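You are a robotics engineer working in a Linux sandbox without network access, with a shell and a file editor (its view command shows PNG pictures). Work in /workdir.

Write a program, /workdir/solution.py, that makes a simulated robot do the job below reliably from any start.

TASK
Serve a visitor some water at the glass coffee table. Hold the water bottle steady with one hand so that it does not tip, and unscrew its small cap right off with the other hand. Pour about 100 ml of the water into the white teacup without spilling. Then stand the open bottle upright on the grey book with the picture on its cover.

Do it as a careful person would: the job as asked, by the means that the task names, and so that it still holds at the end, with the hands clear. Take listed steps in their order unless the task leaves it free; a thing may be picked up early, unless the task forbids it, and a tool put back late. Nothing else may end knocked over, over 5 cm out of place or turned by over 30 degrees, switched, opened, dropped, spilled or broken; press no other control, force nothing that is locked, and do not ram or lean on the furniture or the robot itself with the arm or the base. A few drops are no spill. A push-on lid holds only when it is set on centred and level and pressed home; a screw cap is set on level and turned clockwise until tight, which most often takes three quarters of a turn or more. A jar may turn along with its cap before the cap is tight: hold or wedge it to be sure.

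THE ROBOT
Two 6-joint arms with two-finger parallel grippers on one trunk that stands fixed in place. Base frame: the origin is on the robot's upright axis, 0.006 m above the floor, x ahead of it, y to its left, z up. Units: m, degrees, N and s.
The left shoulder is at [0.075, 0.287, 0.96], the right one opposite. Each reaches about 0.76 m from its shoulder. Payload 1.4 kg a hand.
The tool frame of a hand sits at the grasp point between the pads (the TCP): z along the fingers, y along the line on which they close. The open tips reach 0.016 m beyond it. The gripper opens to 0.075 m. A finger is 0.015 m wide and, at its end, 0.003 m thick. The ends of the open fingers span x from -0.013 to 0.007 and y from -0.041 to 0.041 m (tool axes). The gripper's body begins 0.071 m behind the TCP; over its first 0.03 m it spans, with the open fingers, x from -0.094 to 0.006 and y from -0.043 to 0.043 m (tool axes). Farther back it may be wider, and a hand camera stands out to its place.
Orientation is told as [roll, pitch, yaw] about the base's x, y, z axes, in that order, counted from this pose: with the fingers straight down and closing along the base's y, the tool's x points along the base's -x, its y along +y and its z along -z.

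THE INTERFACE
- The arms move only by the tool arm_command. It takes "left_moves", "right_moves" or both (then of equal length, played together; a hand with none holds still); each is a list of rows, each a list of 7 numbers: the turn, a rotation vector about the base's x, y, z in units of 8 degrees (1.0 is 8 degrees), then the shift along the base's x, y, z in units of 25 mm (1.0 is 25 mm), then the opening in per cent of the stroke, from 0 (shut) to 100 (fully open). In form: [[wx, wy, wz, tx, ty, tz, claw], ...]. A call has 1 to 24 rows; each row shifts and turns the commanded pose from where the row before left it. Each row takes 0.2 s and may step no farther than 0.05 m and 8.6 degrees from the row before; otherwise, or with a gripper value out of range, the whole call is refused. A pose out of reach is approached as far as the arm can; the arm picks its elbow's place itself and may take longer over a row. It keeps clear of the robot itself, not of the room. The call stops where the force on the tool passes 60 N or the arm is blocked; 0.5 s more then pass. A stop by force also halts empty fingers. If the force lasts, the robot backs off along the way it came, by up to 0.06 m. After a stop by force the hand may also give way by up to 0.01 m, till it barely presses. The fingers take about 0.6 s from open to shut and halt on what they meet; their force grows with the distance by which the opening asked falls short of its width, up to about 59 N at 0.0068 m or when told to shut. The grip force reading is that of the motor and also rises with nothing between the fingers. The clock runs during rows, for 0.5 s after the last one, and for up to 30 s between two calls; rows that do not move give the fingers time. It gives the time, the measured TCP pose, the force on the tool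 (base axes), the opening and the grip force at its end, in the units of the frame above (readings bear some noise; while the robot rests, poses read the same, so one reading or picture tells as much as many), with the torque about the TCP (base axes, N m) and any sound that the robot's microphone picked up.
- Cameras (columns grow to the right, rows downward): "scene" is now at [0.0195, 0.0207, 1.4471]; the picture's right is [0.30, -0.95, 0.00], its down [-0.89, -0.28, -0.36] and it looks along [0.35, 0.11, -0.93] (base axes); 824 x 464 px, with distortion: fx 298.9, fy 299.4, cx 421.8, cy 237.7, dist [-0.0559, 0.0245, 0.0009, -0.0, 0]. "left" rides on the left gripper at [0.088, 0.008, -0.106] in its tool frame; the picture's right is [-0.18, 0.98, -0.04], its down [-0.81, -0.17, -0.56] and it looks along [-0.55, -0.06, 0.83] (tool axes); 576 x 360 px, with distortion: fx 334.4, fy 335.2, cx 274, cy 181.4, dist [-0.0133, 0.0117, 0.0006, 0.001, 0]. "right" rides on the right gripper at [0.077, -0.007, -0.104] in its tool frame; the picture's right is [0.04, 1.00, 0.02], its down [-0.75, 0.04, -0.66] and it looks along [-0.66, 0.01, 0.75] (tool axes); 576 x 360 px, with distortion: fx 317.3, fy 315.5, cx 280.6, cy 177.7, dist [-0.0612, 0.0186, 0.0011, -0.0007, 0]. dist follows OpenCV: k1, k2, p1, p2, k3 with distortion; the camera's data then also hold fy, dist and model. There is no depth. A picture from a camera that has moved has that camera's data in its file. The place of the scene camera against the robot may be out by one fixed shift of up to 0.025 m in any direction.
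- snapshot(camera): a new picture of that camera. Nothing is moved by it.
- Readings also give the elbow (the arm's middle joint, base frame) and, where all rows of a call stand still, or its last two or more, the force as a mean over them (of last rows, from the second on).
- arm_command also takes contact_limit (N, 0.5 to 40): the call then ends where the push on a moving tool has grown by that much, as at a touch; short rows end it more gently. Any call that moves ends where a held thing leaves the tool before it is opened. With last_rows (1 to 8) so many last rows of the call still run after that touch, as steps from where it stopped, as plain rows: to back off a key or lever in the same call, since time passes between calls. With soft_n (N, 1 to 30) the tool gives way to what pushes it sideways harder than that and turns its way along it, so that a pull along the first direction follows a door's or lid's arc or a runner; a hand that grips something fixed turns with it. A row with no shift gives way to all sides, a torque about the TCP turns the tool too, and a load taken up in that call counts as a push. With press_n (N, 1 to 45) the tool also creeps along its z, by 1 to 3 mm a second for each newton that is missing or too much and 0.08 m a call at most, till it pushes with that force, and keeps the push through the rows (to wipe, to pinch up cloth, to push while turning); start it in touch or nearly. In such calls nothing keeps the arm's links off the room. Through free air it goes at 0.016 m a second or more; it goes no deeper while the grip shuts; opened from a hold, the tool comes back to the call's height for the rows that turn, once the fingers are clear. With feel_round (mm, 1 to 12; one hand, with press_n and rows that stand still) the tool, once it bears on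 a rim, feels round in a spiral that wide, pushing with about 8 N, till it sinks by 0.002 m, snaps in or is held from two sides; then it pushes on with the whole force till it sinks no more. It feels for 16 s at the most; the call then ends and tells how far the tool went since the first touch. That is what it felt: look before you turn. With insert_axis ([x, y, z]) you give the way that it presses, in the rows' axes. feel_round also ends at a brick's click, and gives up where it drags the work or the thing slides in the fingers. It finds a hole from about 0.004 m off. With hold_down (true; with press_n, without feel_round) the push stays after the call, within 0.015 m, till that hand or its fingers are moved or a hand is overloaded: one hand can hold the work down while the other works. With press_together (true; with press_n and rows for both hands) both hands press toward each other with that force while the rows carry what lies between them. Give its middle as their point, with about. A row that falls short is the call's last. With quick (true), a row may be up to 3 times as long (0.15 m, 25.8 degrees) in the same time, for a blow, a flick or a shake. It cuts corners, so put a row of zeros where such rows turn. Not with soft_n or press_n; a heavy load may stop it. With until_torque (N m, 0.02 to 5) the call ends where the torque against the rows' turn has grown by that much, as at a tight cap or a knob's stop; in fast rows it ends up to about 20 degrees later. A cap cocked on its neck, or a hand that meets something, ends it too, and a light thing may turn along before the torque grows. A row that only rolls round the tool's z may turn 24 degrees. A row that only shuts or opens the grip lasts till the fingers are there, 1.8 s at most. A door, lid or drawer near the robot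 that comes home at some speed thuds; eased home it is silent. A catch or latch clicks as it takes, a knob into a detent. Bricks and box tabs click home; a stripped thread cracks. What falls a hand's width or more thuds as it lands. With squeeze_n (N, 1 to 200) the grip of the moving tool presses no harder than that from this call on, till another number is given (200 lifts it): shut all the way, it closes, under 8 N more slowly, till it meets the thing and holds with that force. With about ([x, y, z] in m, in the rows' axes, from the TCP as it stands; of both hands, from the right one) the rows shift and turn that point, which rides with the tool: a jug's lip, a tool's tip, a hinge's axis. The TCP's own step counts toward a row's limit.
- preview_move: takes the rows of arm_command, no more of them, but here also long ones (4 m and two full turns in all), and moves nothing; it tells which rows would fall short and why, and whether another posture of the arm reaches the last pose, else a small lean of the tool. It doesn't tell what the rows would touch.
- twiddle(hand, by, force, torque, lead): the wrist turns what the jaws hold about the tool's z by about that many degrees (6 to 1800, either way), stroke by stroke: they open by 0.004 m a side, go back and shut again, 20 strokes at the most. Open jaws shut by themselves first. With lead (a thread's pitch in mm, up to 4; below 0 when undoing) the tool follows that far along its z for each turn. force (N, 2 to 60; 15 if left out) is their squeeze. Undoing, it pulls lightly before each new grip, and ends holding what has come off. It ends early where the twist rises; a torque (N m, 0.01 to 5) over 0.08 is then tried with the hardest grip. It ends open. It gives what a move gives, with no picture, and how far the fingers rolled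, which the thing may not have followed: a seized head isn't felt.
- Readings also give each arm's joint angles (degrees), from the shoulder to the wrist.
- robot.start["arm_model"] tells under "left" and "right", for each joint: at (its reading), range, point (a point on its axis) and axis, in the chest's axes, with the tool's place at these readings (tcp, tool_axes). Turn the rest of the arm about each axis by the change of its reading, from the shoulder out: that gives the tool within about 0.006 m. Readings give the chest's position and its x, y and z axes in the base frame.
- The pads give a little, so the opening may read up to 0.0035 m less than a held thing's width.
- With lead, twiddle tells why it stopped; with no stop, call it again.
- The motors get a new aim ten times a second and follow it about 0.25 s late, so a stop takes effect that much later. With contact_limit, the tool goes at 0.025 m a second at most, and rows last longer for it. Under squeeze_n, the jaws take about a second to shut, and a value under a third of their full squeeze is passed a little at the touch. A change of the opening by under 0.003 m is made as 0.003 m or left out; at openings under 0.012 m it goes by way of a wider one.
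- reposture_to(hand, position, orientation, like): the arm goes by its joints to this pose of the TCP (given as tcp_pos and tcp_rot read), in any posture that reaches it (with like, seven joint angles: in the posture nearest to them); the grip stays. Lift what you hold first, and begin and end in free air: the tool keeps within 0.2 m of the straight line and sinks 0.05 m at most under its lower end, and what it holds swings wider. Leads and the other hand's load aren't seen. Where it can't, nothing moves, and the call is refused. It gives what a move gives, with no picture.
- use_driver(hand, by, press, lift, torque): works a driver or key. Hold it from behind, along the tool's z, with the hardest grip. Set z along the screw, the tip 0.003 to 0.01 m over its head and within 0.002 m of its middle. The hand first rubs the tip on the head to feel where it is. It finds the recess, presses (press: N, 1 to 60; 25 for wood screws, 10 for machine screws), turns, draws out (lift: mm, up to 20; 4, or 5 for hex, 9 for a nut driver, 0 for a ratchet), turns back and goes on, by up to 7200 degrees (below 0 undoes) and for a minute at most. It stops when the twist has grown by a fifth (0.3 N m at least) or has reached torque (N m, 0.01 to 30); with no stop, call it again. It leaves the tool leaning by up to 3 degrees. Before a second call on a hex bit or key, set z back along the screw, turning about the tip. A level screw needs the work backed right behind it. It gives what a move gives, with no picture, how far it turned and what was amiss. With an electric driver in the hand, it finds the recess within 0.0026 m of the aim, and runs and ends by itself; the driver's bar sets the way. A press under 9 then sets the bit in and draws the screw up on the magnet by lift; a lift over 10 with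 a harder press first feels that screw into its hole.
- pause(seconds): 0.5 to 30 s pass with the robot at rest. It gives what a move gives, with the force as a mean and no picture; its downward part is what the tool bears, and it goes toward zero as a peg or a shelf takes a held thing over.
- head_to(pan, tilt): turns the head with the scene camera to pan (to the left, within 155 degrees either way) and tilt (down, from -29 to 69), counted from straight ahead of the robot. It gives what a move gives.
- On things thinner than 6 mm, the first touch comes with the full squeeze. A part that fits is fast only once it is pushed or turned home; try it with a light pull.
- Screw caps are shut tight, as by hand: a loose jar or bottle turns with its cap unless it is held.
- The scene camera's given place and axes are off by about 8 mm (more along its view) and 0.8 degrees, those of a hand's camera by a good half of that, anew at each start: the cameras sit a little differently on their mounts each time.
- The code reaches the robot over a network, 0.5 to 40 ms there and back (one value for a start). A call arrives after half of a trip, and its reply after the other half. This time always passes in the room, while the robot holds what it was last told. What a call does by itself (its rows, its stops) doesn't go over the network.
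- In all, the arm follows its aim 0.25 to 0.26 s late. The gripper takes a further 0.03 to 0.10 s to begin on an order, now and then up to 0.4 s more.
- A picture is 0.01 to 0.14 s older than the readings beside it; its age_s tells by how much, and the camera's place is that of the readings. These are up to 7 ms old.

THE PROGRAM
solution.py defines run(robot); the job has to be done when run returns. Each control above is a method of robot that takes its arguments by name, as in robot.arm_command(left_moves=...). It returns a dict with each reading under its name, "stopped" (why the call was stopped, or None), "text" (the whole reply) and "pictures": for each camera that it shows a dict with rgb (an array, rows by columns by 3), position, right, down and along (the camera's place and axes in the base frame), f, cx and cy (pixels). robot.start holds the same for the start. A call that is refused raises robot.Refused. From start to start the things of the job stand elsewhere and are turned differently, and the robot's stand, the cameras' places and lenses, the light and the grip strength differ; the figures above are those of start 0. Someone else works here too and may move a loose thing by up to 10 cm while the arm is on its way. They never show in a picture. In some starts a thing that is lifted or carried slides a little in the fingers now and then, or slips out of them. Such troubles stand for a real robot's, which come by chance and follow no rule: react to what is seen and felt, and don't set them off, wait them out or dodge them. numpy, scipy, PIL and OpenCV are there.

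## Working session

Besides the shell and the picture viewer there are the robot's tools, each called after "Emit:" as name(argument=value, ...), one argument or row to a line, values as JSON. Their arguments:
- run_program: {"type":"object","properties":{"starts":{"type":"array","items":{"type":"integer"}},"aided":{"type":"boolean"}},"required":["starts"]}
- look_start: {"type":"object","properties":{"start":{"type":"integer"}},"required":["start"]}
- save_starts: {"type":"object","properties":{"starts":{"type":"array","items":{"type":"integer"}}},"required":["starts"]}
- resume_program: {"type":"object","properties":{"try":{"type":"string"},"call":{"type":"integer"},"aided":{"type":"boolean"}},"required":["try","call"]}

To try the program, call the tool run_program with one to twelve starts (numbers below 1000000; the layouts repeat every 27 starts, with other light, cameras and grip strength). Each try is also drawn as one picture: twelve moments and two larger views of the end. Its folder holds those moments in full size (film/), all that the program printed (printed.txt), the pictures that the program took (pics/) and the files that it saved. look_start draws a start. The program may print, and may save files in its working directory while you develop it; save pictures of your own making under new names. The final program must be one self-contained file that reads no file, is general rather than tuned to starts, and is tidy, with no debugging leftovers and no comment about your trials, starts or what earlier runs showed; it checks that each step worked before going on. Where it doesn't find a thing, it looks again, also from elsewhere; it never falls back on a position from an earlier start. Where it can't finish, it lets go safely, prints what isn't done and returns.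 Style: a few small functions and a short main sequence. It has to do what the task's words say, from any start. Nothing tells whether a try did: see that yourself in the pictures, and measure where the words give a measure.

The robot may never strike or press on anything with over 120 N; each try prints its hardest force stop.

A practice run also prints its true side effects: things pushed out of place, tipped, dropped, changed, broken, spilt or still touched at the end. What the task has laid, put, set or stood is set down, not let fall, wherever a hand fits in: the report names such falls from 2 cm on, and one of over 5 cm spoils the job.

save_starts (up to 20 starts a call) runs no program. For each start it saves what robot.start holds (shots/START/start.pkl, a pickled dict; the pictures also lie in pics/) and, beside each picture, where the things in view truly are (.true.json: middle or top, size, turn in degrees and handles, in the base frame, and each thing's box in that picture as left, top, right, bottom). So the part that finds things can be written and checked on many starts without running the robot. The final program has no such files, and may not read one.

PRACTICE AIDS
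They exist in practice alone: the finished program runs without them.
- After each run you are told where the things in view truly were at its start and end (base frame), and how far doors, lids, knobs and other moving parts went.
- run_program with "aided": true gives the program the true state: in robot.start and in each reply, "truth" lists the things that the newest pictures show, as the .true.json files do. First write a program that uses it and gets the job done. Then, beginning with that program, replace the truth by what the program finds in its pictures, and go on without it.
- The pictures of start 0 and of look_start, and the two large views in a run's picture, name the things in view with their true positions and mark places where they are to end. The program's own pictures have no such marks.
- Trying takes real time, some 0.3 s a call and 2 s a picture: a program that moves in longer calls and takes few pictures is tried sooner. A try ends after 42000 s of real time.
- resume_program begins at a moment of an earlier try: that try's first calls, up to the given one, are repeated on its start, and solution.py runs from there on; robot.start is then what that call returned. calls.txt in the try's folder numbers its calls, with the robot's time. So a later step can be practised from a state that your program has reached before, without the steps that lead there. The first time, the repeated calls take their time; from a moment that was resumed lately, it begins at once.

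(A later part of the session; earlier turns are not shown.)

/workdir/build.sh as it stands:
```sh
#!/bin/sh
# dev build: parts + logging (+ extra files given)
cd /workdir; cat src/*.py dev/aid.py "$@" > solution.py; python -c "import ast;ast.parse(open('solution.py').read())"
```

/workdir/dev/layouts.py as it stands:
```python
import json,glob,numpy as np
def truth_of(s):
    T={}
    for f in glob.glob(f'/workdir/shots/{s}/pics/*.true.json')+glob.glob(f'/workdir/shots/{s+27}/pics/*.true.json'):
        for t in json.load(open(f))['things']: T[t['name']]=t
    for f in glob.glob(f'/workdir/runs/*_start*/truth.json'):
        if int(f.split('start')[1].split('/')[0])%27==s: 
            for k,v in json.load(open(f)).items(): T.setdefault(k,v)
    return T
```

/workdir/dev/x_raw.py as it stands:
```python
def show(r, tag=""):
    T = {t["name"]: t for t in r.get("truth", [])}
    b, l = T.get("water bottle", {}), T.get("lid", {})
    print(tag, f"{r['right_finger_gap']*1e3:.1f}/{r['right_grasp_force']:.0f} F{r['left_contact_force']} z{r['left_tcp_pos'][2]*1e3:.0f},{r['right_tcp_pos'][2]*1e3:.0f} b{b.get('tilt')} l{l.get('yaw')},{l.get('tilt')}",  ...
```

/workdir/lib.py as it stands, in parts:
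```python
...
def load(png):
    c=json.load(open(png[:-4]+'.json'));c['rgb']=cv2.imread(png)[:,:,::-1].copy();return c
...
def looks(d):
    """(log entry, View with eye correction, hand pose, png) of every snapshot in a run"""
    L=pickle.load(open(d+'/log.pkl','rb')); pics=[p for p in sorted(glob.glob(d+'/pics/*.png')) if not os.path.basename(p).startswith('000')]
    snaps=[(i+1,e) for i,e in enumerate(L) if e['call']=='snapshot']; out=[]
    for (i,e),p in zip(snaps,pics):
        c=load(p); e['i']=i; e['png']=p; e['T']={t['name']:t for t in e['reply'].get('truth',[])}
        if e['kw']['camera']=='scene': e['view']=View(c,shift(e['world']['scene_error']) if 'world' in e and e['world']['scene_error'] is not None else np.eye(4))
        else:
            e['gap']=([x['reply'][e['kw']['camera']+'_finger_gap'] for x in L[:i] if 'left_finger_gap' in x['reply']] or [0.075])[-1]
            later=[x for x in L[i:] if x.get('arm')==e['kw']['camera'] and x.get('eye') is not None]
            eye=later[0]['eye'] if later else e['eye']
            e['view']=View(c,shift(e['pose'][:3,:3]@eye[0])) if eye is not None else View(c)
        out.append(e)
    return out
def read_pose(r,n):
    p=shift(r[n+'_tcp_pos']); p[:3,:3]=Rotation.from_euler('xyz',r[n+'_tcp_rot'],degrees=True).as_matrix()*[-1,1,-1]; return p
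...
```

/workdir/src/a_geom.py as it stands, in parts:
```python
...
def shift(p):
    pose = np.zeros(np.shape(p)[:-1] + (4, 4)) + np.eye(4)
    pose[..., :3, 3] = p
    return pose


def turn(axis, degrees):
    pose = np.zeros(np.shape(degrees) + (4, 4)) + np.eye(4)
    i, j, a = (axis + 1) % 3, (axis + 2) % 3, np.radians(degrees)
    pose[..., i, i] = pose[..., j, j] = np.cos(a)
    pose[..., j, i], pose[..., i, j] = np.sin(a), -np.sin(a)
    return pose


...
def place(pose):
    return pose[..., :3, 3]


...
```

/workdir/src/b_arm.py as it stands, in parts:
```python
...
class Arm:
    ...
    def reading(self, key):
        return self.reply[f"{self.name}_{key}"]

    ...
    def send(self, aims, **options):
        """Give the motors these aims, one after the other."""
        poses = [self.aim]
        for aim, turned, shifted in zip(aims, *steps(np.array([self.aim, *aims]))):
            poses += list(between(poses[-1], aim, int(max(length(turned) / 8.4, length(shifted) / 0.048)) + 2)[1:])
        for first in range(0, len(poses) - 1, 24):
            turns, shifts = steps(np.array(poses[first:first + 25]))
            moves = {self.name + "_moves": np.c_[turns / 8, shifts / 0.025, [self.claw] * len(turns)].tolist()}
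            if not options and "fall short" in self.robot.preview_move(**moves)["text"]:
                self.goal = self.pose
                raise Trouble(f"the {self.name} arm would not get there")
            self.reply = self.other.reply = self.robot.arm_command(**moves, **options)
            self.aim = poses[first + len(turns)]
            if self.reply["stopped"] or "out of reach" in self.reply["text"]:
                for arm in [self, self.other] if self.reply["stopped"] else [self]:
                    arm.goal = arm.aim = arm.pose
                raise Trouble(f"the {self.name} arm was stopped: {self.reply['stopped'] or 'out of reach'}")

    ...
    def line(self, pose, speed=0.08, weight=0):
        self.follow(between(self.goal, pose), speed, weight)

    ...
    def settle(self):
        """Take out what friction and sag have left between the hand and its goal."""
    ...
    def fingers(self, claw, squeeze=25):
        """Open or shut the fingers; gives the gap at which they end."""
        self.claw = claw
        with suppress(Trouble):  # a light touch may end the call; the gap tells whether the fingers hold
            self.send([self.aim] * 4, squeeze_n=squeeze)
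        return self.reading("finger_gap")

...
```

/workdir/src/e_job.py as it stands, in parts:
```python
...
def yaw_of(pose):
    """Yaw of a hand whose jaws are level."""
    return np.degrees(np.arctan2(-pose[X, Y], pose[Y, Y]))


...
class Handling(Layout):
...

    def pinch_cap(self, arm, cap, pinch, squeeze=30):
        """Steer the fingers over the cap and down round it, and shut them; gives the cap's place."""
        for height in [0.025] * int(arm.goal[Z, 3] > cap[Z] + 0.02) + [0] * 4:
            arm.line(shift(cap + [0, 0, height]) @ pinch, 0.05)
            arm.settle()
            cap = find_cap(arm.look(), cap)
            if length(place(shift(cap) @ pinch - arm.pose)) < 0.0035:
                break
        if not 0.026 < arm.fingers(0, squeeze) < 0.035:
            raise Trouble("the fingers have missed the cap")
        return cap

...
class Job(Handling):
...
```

View /workdir/v/a.png

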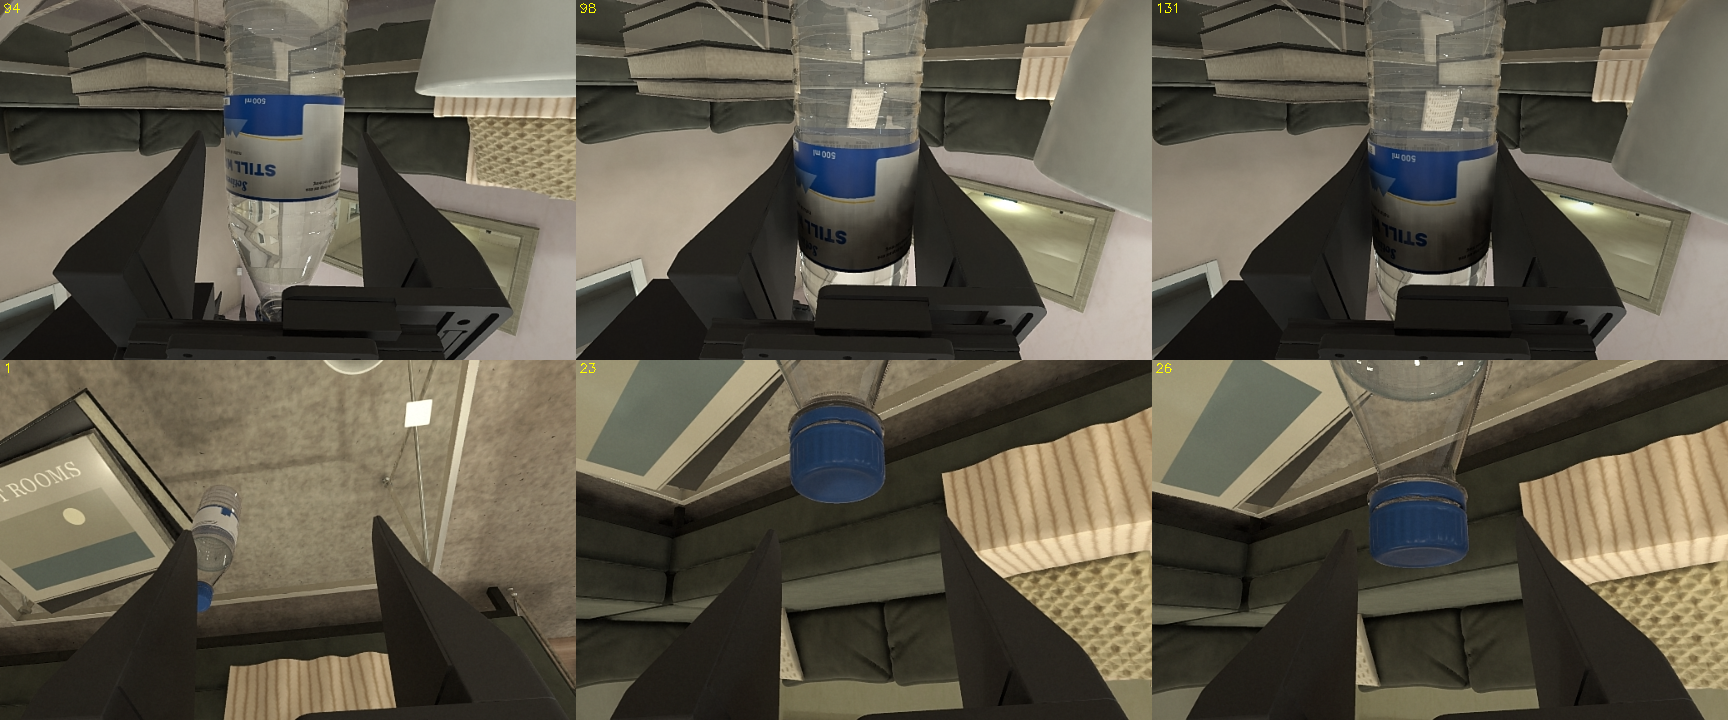

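```bash
cd /workdir && cat > t45.py <<'E'
exec(open('lib.py').read())
for d in sorted(glob.glob('runs/0*')):
    n=int(d[5:8])
    if not os.path.exists(d+'/log.pkl') or n<17 or 41<n<62: continue
    L=pickle.load(open(d+'/log.pkl','rb')); o=[]; cap=None
    for i,e in enumerate(L):
        if e['call']=='arm_command' and 'fingers' in e['stack'] and 'pinch_cap' in e['stack'] and cap is None: cap=e['reply'][e['arm']+'_finger_gap']
        if e['call']=='arm_command' and 'fingers' in e['stack'] and e['stack'][e['stack'].index('fingers')+1] in('take','grip'):
            a=e['arm']; r=e['reply']; s=f"{a[0]}{e['kw'][a+'_moves'][0][6]:.0f},{e['kw'].get('squeeze_n')}:{r[a+'_finger_gap']*1e3:.1f}/{r[a+'_grasp_force']:.0f}"
            T=[t for x in L[i:i+3] for t in x['reply'].get('truth',[]) if t['name']=='water bottle']
            if T: s+=f"(y{(T[0]['yaw']-yaw_of(read_pose(r,a)))%180:.0f} s{T[0]['size'][0]*1e3:.0f})"
            o.append(s)
    if o: print(d[5:],cap,' '.join(o[:4]))
E
python t45.py | sed 's/_start/_/; s/73,25://g'
```

```text
018_12 None l0,45:57.6/42(y88 s64)
018_16 None l0,45:58.7/48(y156 s64)
018_3 None l0,45:54.1/41(y42 s64)
018_5 None l0,45:57.1/38(y41 s64)
020_12 None l0,22:58.2/18(y74 s64)
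020_16 None l0,22:61.5/18(y152 s64)
020_3 None l0,22:54.7/19(y76 s64)
020_5 None l0,22:59.7/18(y37 s64) r0,22:58.3/19(y168 s64)
021_1 None l0,22:62.6/18(y179 s64)
021_12 None l0,22:58.0/20(y74 s64)
021_16 None l0,22:61.5/19(y152 s64)
021_3 None l0,22:54.7/19(y77 s64)
021_4 None l0,22:59.7/18(y42 s64)
021_7 None r0,22:58.0/18(y42 s64)
022_16 None r0,4:61.5/7(y50 s64)
022_3 None l0,4:57.6/7(y76 s64)
022_30 None l0,4:57.9/7(y75 s64)
023_3 None l0,10:57.3/8(y76 s64)
023_30 None l0,10:57.6/8(y75 s64)
024_1 None l72,25:61.9/21(y176 s64) l72,25:61.2/21(y172 s64) l72,25:60.3/23(y165 s64) l72,25:60.3/22(y167 s64)
024_12 None l72,25:57.2/22(y73 s64) r72,25:57.6/21(y136 s64)
024_16 None r72,25:60.3/21(y36 s64) l72,25:61.0/23(y120 s64) r72,25:59.8/22(y51 s64)
024_3 None l72,25:55.4/14(y76 s64)
024_4 None l72,25:60.2/20(y37 s64) l72,25:60.5/21(y35 s64) r72,25:60.2/20(y84 s64)
024_9 None r72,25:55.3/11(y13 s64) r72,25:55.1/13(y13 s64) r72,25:55.2/16(y19 s64) r72,25:55.4/16(y9 s64)
025_0 0.0306 l57.0/17(y142 s64) l56.6/14(y44 s64) r56.3/16(y42 s64)
025_17 0.0308 r56.7/19(y163 s64) r57.0/21(y161 s64)
025_21 0.031 l56.2/8(y68 s64) l55.8/10(y58 s64) r55.1/7(y106 s64) r55.1/8(y107 s64)
025_5 0.0311 l59.7/23(y30 s64) r58.0/23(y105 s64)
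025_9 0.0307 r55.8/9(y13 s64) r55.8/10(y13 s64) r56.4/16(y90 s64) r56.3/15(y92 s64)
026_0 0.0304 l56.5/18(y139 s64) r56.5/14(y135 s64)
026_17 0.0304 r57.4/22(y157 s64) r57.7/22(y150 s64) r58.4/22(y151 s64)
026_2 0.0304 l58.2/21(y152 s64) r56.8/19(y132 s64)
026_23 0.0304 r61.6/21(y56 s64) l61.9/21(y28 s64) r60.0/22(y76 s64) r60.4/22(y110 s64)
026_24 0.0297 l60.5/22(y96 s64)
028_13 0.0306 l61.9/23(y94 s64) l61.5/24(y63 s64)
028_15 0.03 l56.0/17(y106 s64) r56.5/17(y29 s64)
028_17 0.0308 r57.7/22(y156 s64) r57.7/22(y156 s64)
028_23 0.0304 r61.9/22(y63 s64) l61.9/22(y59 s64) r59.7/22(y137 s64)
028_24 0.0301 l59.2/22(y104 s64)
028_6 0.0306 l56.1/15(y105 s64)
029_11 0.0301 l56.3/15(y60 s64) l55.9/10(y79 s64) r54.8/18(y86 s64) r55.2/0(y84 s64)
029_13 0.0306 l61.9/24(y94 s64) l60.9/26(y100 s64) l60.2/25(y46 s64)
029_18 0.0304 r56.8/19(y44 s64) r57.8/21(y40 s64) l57.8/22(y173 s64) r57.1/21(y108 s64)
029_20 0.031 l61.2/22(y121 s64) l61.4/22(y120 s64) r59.5/22(y72 s64)
029_24 0.0297 l59.5/23(y103 s64) r60.9/23(y61 s64)
029_26 0.0301 l58.1/22(y161 s64) l58.1/24(y144 s64) r58.3/23(y58 s64)
038_55 0.0299 l73,14:58.7/12(y177 s64) l56.8/22(y177 s64) l73,14:60.5/10(y2 s64) l57.9/20(y2 s64)
038_57 0.0302 l73,14:58.7/11(y144 s64) l57.2/18(y143 s64) r73,14:58.4/9(y106 s64) r56.6/16(y106 s64)
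038_58 0.0304 r73,14:57.3/10(y119 s64) r56.4/14(y119 s64)
038_61 0.0301 l73,14:61.4/12(y118 s64) l59.8/23(y118 s64) r73,14:60.5/10(y81 s64) r58.9/22(y81 s64)
038_62 0.0308 r73,14:59.2/11(y16 s64) r57.0/23(y16 s64) l73,14:60.9/10(y119 s64) l59.2/22(y119 s64)
038_64 0.0307 l73,14:57.8/10(y91 s64) l56.8/14(y91 s64) l73,14:56.8/9(y79 s64) r73,14:56.8/9(y49 s64)
038_66 0.0304 l73,14:56.6/11(y75 s64) l73,14:57.0/10(y78 s64) r73,14:58.6/9(y153 s64) r57.3/15(y153 s64)
038_68 0.0306 r73,14:59.9/10(y171 s64) r58.2/21(y171 s64)
038_70 0.0301 r73,14:62.1/10(y39 s64) r61.4/22(y39 s64) l73,14:61.0/12(y137 s64) l60.3/22(y137 s64)
038_73 0.0307 l73,14:57.3/10(y5 s64) l55.9/15(y6 s64) l73,14:57.7/11(y178 s64) l56.6/17(y177 s64)
038_76 0.0302 r73,14:56.9/9(y47 s64)
038_79 0.0309 r73,14:58.2/10(y30 s64) r56.7/17(y31 s64) l73,14:56.7/8(y14 s64) r73,14:58.5/8(y57 s64)
041_117 0.0308 r73,14:55.9/10(y13 s64) r73,14:57.4/10(y30 s64) r55.9/16(y30 s64)
062_135 0.0304 l60.5/22 r73,14:61.7/9 r59.9/22
062_136 0.0308 l57.4/19 l57.2/22 r73,14:58.5/12 r57.0/20
062_137 0.0304 l52.8/48 l73,14:54.4/3 l63,12:50.0/10 r73,14:54.4/2
062_142 0.0301 r61.4/23
062_143 0.0304 r59.6/22 l58.1/22 r73,14:60.3/12 r58.5/23
062_144 0.0307 r58.0/22 r58.5/22
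062_149 0.0304 r57.9/21 r58.3/21
062_152 0.0306 r59.0/21 r59.2/22
062_157 0.0306 r56.8/20 r57.4/22
062_158 0.0307 r58.4/21 l56.9/19 r73,14:60.1/11 r58.0/22
062_160 0.031 r56.3/12 l56.0/11 r73,14:56.3/10
```

```bash
cd /workdir && cp solution.py dev/dev_062.py && cat > dev/x_g.py <<'E'
import numpy as np
def run(robot):
    def G(claw,sq):
        r=robot.arm_command(left_moves=[[0,0,0,0,0,0,claw]]*4,squeeze_n=sq)
        if claw<100 or r['left_finger_gap']<0.074 or r['stopped']: print(f"{claw},{sq}:{r['left_finger_gap']*1e3:.1f}/{r['left_grasp_force']:.0f}"+("!" if r['stopped'] else ""),*[l for l in r["text"].split("\n") if "sound" in l],end=' ')
        return r
    def M(deep=0,high=0,side=0,yaw=0):
        return robot.arm_command(left_moves=[[0,0,yaw/8/3,side/75,-deep/75,high/75,100]]*3)
    exec(T)
E
cat > dev/mk.sh <<'E'
#!/bin/sh
cd /workdir; (cat dev/x_g.py; echo 'T="""'; cat; echo '"""') > solution.py
E
chmod +x dev/mk.sh; dev/mk.sh <<'E'
for c in (80,78,76,75,74,73,73): G(c,14); G(100,25)
for c in (76,75,74,73,73): G(c,25); G(100,25)
G(0,8)
E
```

```text
(no output)
```

Emit:
resume_program(
  try="062_start137",
  call=96,
)

```text
start 137: the program ran to its end; ended at 173 s after 25 calls; force stops 0; side effects: water bottle is still touched; picture: runs/063_start137/film.png
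truly, at the start (base frame, m): water bottle middle [0.286, -0.32, 0.512], turned -156.0 degrees; teacup middle [0.353, 0.0, 0.437], turned 111.0 degrees; lid middle [0.286, -0.32, 0.616], turned -156.0 degrees
truly, at the end (base frame, m): water bottle middle [0.272, -0.086, 0.512], turned -125.0 degrees; teacup middle [0.353, 0.0, 0.437], turned 111.0 degrees; lid middle [0.272, -0.086, 0.616], turned -125.0 degrees; glass coffee table middle [0.194, -0.408, 0.204], turned -136.0 degrees
truly, parts that move: grey design book cover turns from 0 (shut) to 175 (open) degrees: -0 at the start, -0 to -0 on the way, -0 at the end; black photo book cover turns from 0 (shut) to 175 (open) degrees: -0 at the start, -0 to -0 on the way, -0 at the end
80,14:58.8/4! 78,14:58.4/4! 76,14:56.8/7! 75,14:56.8/8 74,14:56.0/11 73,14:56.0/10 73,14:56.0/11 76,25:55.2/4! 75,25:56.0/9! 74,25:56.0/9 73,25:52.8/45! 73,25:52.8/44! 0,8:56.0/9
```

```bash
cd /workdir && dev/mk.sh <<'E'
at=np.zeros(3)
for p in [(0,0,0),(-8,0,0),(-14,0,0),(8,0,0),(0,8,0),(0,16,0),(0,24,0),(0,32,0),(0,42,0),(0,52,0),(0,62,0),(0,-8,0),(0,-16,0)]:
    M(*(p-at)); at=np.array(p); r=M(); print('\\n',p,np.round(r['left_tcp_pos'],3)[1:],end=' ')
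    for c,s in ((73,14),(73,25),(73,25)): G(c,s); G(100,25)
E
```

```text
(no output)
```

Emit:
resume_program(
  try="062_start137",
  call=96,
)

```text
start 137: the program ran to its end; ended at 306 s after 104 calls; force stops 0; side effects: none; picture: runs/064_start137/film.png
truly, at the start (base frame, m): water bottle middle [0.286, -0.32, 0.512], turned -156.0 degrees; teacup middle [0.353, 0.0, 0.437], turned 111.0 degrees; lid middle [0.286, -0.32, 0.616], turned -156.0 degrees
truly, at the end (base frame, m): water bottle middle [0.257, -0.083, 0.512], turned -125.0 degrees; teacup middle [0.355, 0.0, 0.437], turned 112.0 degrees; grey design book middle [0.061, -0.542, 0.461], turned 39.0 degrees; lid middle [0.257, -0.083, 0.616], turned -125.0 degrees; glass coffee table middle [0.194, -0.408, 0.204], turned -136.0 degrees

 (0, 0, 0) [-0.084  0.479] 73,14:56.0/11 73,25:55.6/12 73,25:56.0/15 
 (-8, 0, 0) [-0.076  0.475] 73,14:56.0/11 73,25:55.6/13 73,25:52.8/45! 
 (-14, 0, 0) [-0.071  0.476] 73,14:56.0/10 73,25:55.6/12! 73,25:52.8/44! 
 (8, 0, 0) [-0.09   0.478] 73,14:56.0/8 73,25:52.4/44! 73,25:54.8/13! 
 (0, 8, 0) [-0.077  0.477] 73,14:56.0/11 73,25:55.2/13 73,25:56.0/13! 
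 (0, 16, 0) [-0.072  0.48 ] 73,14:56.0/12 73,25:56.0/11 73,25:52.8/47! 
 (0, 24, 0) [-0.07   0.486] 73,14:56.0/10 73,25:52.8/47! 73,25:55.6/9! 
 (0, 32, 0) [-0.066  0.489] 73,14:55.6/12 73,25:52.4/44! 73,25:52.4/43! 
 (0, 42, 0) [-0.061  0.495] 73,14:53.6/43 73,25:55.2/10 73,25:52.0/42! 
 (0, 52, 0) [-0.057  0.501] 73,14:55.2/9 73,25:54.8/8! 73,25:55.2/8 
 (0, 62, 0) [-0.054  0.508] 73,14:55.6/6! 73,25:54.4/5! 73,25:54.4/6! 
 (0, -8, 0) [-0.056  0.442] 73,14:55.2/6! 73,25:54.8/7! 73,25:54.8/7! 
 (0, -16, 0) [-0.059  0.438] 73,14:55.6/8 73,25:55.6/8 73,25:55.6/8
```

```bash
cd /workdir && cat > dev/x_h.py <<'E'


def run(robot):
    job = Job(robot); arm = job.arms[0]; home = arm.pose; rng = np.random.default_rng(1); out = {}
    for k in range(22):
        d = rng.uniform([-3, -5, 0], [3, 5, 20]) / 1000
        arm.line(shift(place(home) + d) @ turn(Z, -4) @ shift(-place(home)) @ home); arm.settle()
        modes = [(73, 14), (73, 11), (73, 7), (74, 14), (75, 14), (72, 14)]
        for j in rng.permutation(len(modes)):
            g = arm.fingers(*modes[j])
            out.setdefault(modes[j], []).append(f"{g*1e3-50:.1f}/{arm.reading('grasp_force'):.0f}" + "!" * bool(arm.reply["stopped"]))
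            if j == 4: arm.line(shift(place(arm.goal)) @ turn(Z, 8) @ shift(-place(arm.goal)) @ arm.goal)
            arm.fingers(100)
    for m in sorted(out): print(m, *out[m])
E
./build.sh dev/x_h.py
```

```text
(no output)
```

Emit:
resume_program(
  try="062_start137",
  call=96,
)

```text
start 137: the program crashed; ended at 405 s after 179 calls; force stops 0; side effects: water bottle is still touched; picture: runs/065_start137/film.png
truly, at the start (base frame, m): water bottle middle [0.286, -0.32, 0.512], turned -156.0 degrees; teacup middle [0.353, 0.0, 0.437], turned 111.0 degrees; lid middle [0.286, -0.32, 0.616], turned -156.0 degrees
truly, at the end (base frame, m): water bottle middle [0.273, -0.069, 0.514], turned -64.0 degrees; teacup middle [0.353, 0.0, 0.437], turned 111.0 degrees; grey design book middle [0.061, -0.542, 0.461], turned 39.0 degrees; lid middle [0.275, -0.078, 0.617], turned -64.0 degrees; glass coffee table middle [0.194, -0.408, 0.204], turned -136.0 degrees
Traceback (most recent call last):
  File "solution.py", line 1447, in run
    if j == 4: arm.line(shift(place(arm.goal)) @ turn(Z, 8) @ shift(-place(arm.goal)) @ arm.goal)
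               ~~~~~~~~^^^^^^^^^^^^^^^^^^^^^^^^^^^^^^^^^^^^^^^^^^^^^^^^^^^^^^^^^^^^^^^^^^^^^^^^^^
  File "solution.py", line 221, in line
    self.follow(between(self.goal, pose), speed, weight)
    ~~~~~~~~~~~^^^^^^^^^^^^^^^^^^^^^^^^^^^^^^^^^^^^^^^^^
  File "solution.py", line 218, in follow
    self.send(aims)
    ~~~~~~~~~^^^^^^
  File "solution.py", line 194, in send
    raise Trouble(f"the {self.name} arm was stopped: {self.reply['stopped'] or 'out of reach'}")
<run_path>.Trouble: the left arm was stopped: stopped in row 3 (left hand): the held thing left the tool; the commanded pose is now the measured one
```

```bash
cd /workdir && cat > dev/x_h.py <<'E'


def run(robot):
    job = Job(robot); arm = job.arms[0]; home = arm.pose; rng = np.random.default_rng(1); out = {}
    try:
      for k in range(20):
        d = rng.uniform([-2, -5, 0], [2, 5, 20]) / 1000
        goal = shift(place(home) + d) @ turn(Z, rng.uniform(-9, 9)) @ shift(-place(home)) @ home
        modes = [(73, 14), (73, 11), (73, 7), (74, 14), (75, 14), (72, 14)]
        for j in rng.permutation(len(modes)):
            if abs(arm.goal - goal).max() > 1e-5: arm.line(goal); arm.settle()
            g = arm.fingers(*modes[j])
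            out.setdefault(modes[j], []).append(f"{g*1e3-50:.1f}/{arm.reading('grasp_force'):.0f}" + "!" * bool(arm.reply["stopped"]))
            arm.fingers(100)
    finally:
      for m in sorted(out): print(m, *out[m])
E
./build.sh dev/x_h.py
```

```text
(no output)
```

Emit:
resume_program(
  try="062_start137",
  call=96,
)

```text
start 137: the program ran to its end; ended at 677 s after 386 calls; force stops 0; side effects: water bottle is still touched; picture: runs/066_start137/film.png
truly, at the start (base frame, m): water bottle middle [0.286, -0.32, 0.512], turned -156.0 degrees; teacup middle [0.353, 0.0, 0.437], turned 111.0 degrees; lid middle [0.286, -0.32, 0.616], turned -156.0 degrees
truly, at the end (base frame, m): water bottle middle [0.269, -0.07, 0.513], turned -124.0 degrees; teacup middle [0.353, 0.0, 0.437], turned 111.0 degrees; grey design book middle [0.061, -0.542, 0.461], turned 39.0 degrees; lid middle [0.269, -0.073, 0.616], turned -124.0 degrees; glass coffee table middle [0.194, -0.408, 0.204], turned -136.0 degrees
(72, 14) 4.8/10 6.0/8 6.8/9 4.4/12 6.8/10 6.0/10 4.8/10 5.2/10 4.8/10 4.4/11 4.4/10 4.8/10 5.2/11 4.8/9 4.8/11 1.6/43! 4.8/10 4.4/10 5.2/8 4.4/9
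(73, 7) 5.2/8 5.6/8 8.4/6 5.6/8 8.8/5 8.4/4 6.0/7! 5.6/8 5.2/8! 5.2/8 5.2/9 7.2/4 6.0/9 5.2/10 6.4/6 5.2/8 4.8/9 6.0/6 5.6/7 4.4/10!
(73, 11) 5.2/9 2.0/42! 7.6/8 5.2/9 7.6/8 7.2/7 5.2/0! 5.2/8 5.6/9! 4.8/1! 5.6/7 4.4/11! 2.4/42! 4.8/8 6.0/7 5.6/7 5.2/7 5.6/7 5.2/8 5.2/8
(73, 14) 3.6/15! 5.6/8 6.4/11 5.2/10 6.8/9 6.0/13 5.2/0! 6.0/7! 4.8/0! 5.6/8 5.6/8 5.6/10 3.2/46 5.6/8 5.2/1! 5.2/0! 5.2/10 5.6/7 4.8/9! 5.6/10
(74, 14) 5.6/7 6.0/8 6.8/9 5.6/8 6.4/12 6.0/11 6.0/7 6.0/7 6.0/0! 5.6/7 6.0/7 5.6/1! 6.4/7 5.6/8 5.6/7! 5.6/6 6.0/6 5.6/6! 6.0/9 5.6/6
(75, 14) 5.6/7! 6.0/6! 6.8/9 5.6/7! 6.8/9 7.2/7 6.4/0! 6.0/8! 5.2/8! 4.0/42 6.0/7! 6.8/7 6.4/7 6.4/7! 6.0/7! 5.6/7! 6.8/7 5.6/6! 6.0/1! 4.8/10!
```

```bash
cd /workdir && cat > dev/x_h.py <<'E'


def run(robot):
    job = Job(robot); arm = job.arms[0]; home = arm.pose
    def bottle():
        return [t for t in robot.snapshot(camera="left")["truth"] if t["name"] == "water bottle"][0]
    b0 = np.array(bottle()["centre"])
    for h in (0, 6, 12, 18, 25, 32, 40, 50, 60, -6, -12, -20, -28):
        b = bottle(); print("\n", h, b["yaw"], ((b["centre"] - b0) * 1000).round()[:2], end=" ")
        for yaw in (-8, -4, 0, 4, 8):
            T = [t for t in arm.reply.get("truth", []) if t["name"] == "water bottle"]
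            d = ((T[0] if T else b)["centre"] - b0) * [1, 1, 0] + [0, 0, h / 1000]
            with suppress(Trouble):
                arm.line(shift(place(home) + d) @ turn(Z, yaw) @ shift(-place(home)) @ home); arm.settle()
                g = arm.fingers(73, 14)
                print(f"{g*1e3-50:.1f}/{arm.reading('grasp_force'):.0f}" + "!" * bool(arm.reply["stopped"]), end=" ")
            arm.fingers(100)
E
./build.sh dev/x_h.py
```

```text
(no output)
```

Emit:
resume_program(
  try="062_start137",
  call=96,
  aided=true,
)

```text
start 137: the program ran to its end; ended at 475 s after 338 calls; force stops 0; side effects: none; picture: runs/067_start137/film.png
truly, at the start (base frame, m): water bottle middle [0.286, -0.32, 0.512], turned -156.0 degrees; teacup middle [0.353, 0.0, 0.437], turned 111.0 degrees; lid middle [0.286, -0.32, 0.616], turned -156.0 degrees
truly, at the end (base frame, m): water bottle middle [0.262, -0.081, 0.512], turned -124.0 degrees; teacup middle [0.36, 0.004, 0.437], turned 113.0 degrees; grey design book middle [0.061, -0.542, 0.461], turned 39.0 degrees; lid middle [0.262, -0.081, 0.616], turned -124.0 degrees; glass coffee table middle [0.194, -0.408, 0.204], turned -136.0 degrees

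 0 -123.0 [0. 0.] 6.8/10 6.4/12 6.0/10 5.2/10 5.2/10 
 6 -124.0 [0. 0.] 6.4/12 6.4/11 6.0/11 5.2/11 5.6/8 
 12 -124.0 [-2.  1.] 6.8/11 6.8/13 6.0/10 2.4/43! 4.8/0! 
 18 -124.0 [-3.  1.] 6.8/10 6.8/9 6.4/9 5.2/10 6.4/8! 
 25 -123.0 [-5.  1.] 6.8/9 6.4/11 5.6/11 5.6/10 5.6/8 
 32 -123.0 [-7.  2.] 6.8/12 6.4/11 6.0/11 2.0/43! 5.2/10 
 40 -124.0 [-8.  2.] 6.8/9 6.4/11 6.0/10 5.6/10 7.2/5 
 50 -124.0 [-11.   3.] 6.8/10 6.4/11 6.4/8 2.4/43! 5.2/0! 
 60 -124.0 [-11.   3.] 6.8/11 6.4/11 6.0/10 5.2/10 4.8/10 
 -6 -124.0 [-11.   3.] 6.4/10 6.4/11 6.0/13 6.0/8 
 -12 -124.0 [-11.   4.] 6.8/10 6.4/13 6.4/8 
 -20 -124.0 [-14.   5.] 6.8/10 6.4/10 5.2/13 
 -28 -125.0 [-10.   5.] 6.4/10 6.4/11
```

```bash
cd /workdir && cat > dev/x_h.py <<'E'


def run(robot):
    job = Job(robot); arm = job.arms[0]; home = arm.pose
    def bottle():
        return [t for t in robot.snapshot(camera="left")["truth"] if t["name"] == "water bottle"][0]
    b0 = np.array(bottle()["centre"])
    def go(yaw, b):
        d = (b["centre"] - b0) * [1, 1, 0] + [0, 0, 0.04]
        arm.line(shift(place(home) + d) @ turn(Z, yaw) @ shift(-place(home)) @ home); arm.settle()
    for yaw in range(-40, 22, 3):
        b = bottle()
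        with suppress(Trouble):
            go(yaw, b); print("\n", yaw, round(b["yaw"] - yaw_of(arm.pose)), end=" ")
            for mode in [(73, 3), (73, 14), (73, 25)]:
                g = arm.fingers(*mode)
                print(f"{g*1e3-50:.1f}/{arm.reading('grasp_force'):.0f}" + "!" * bool(arm.reply["stopped"]), end=" ")
                arm.fingers(100)
                if g < 0.054: break
E
./build.sh dev/x_h.py
```

```text
(no output)
```

Emit:
resume_program(
  try="062_start137",
  call=96,
  aided=true,
)

```text
start 137: the program ran to its end; ended at 399 s after 220 calls; force stops 0; side effects: none; picture: runs/068_start137/film.png
truly, at the start (base frame, m): water bottle middle [0.286, -0.32, 0.512], turned -156.0 degrees; teacup middle [0.353, 0.0, 0.437], turned 111.0 degrees; lid middle [0.286, -0.32, 0.616], turned -156.0 degrees
truly, at the end (base frame, m): water bottle middle [0.259, -0.079, 0.512], turned -122.0 degrees; teacup middle [0.356, -0.002, 0.437], turned 107.0 degrees; grey design book middle [0.061, -0.542, 0.461], turned 39.0 degrees; lid middle [0.259, -0.079, 0.616], turned -122.0 degrees; glass coffee table middle [0.194, -0.408, 0.204], turned -136.0 degrees

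 -40 6 9.2/4 6.8/10 3.6/49! 
 -37 2 13.6/3 6.8/10 6.0/13 
 -34 -1 12.4/4 6.8/10 7.2/25! 
 -31 -3 8.4/6 6.8/10 6.0/12 
 -28 -6 12.4/2 5.6/11 5.6/10 
 -25 -10 10.4/4 6.4/7! 5.6/8 
 -22 -14 10.4/3 5.2/0! 5.2/8 
 -19 -16 10.4/2 5.6/9 5.6/9 
 -16 -18 10.8/2 6.0/10 2.8/44! 
 -13 -20 12.0/3 6.4/10 5.2/13 
 -10 -23 13.2/2 6.8/10 5.6/10! 
 -7 -25 12.4/3 6.8/10 5.6/14 
 -4 -28 12.0/2 6.8/9 5.6/14 
 -1 -30 12.4/2 6.8/9 5.6/14 
 2 -34 9.6/14 6.0/10 3.2/49! 
 5 -37 10.4/2 5.6/10! 2.4/44! 
 8 -42 10.4/3 5.6/9 5.6/8 
 11 -43 10.8/2 5.2/10 5.2/10 
 14 -43 10.4/4 5.2/10 5.6/9 
 17 -42 12.0/2 5.2/11 2.0/43!
```

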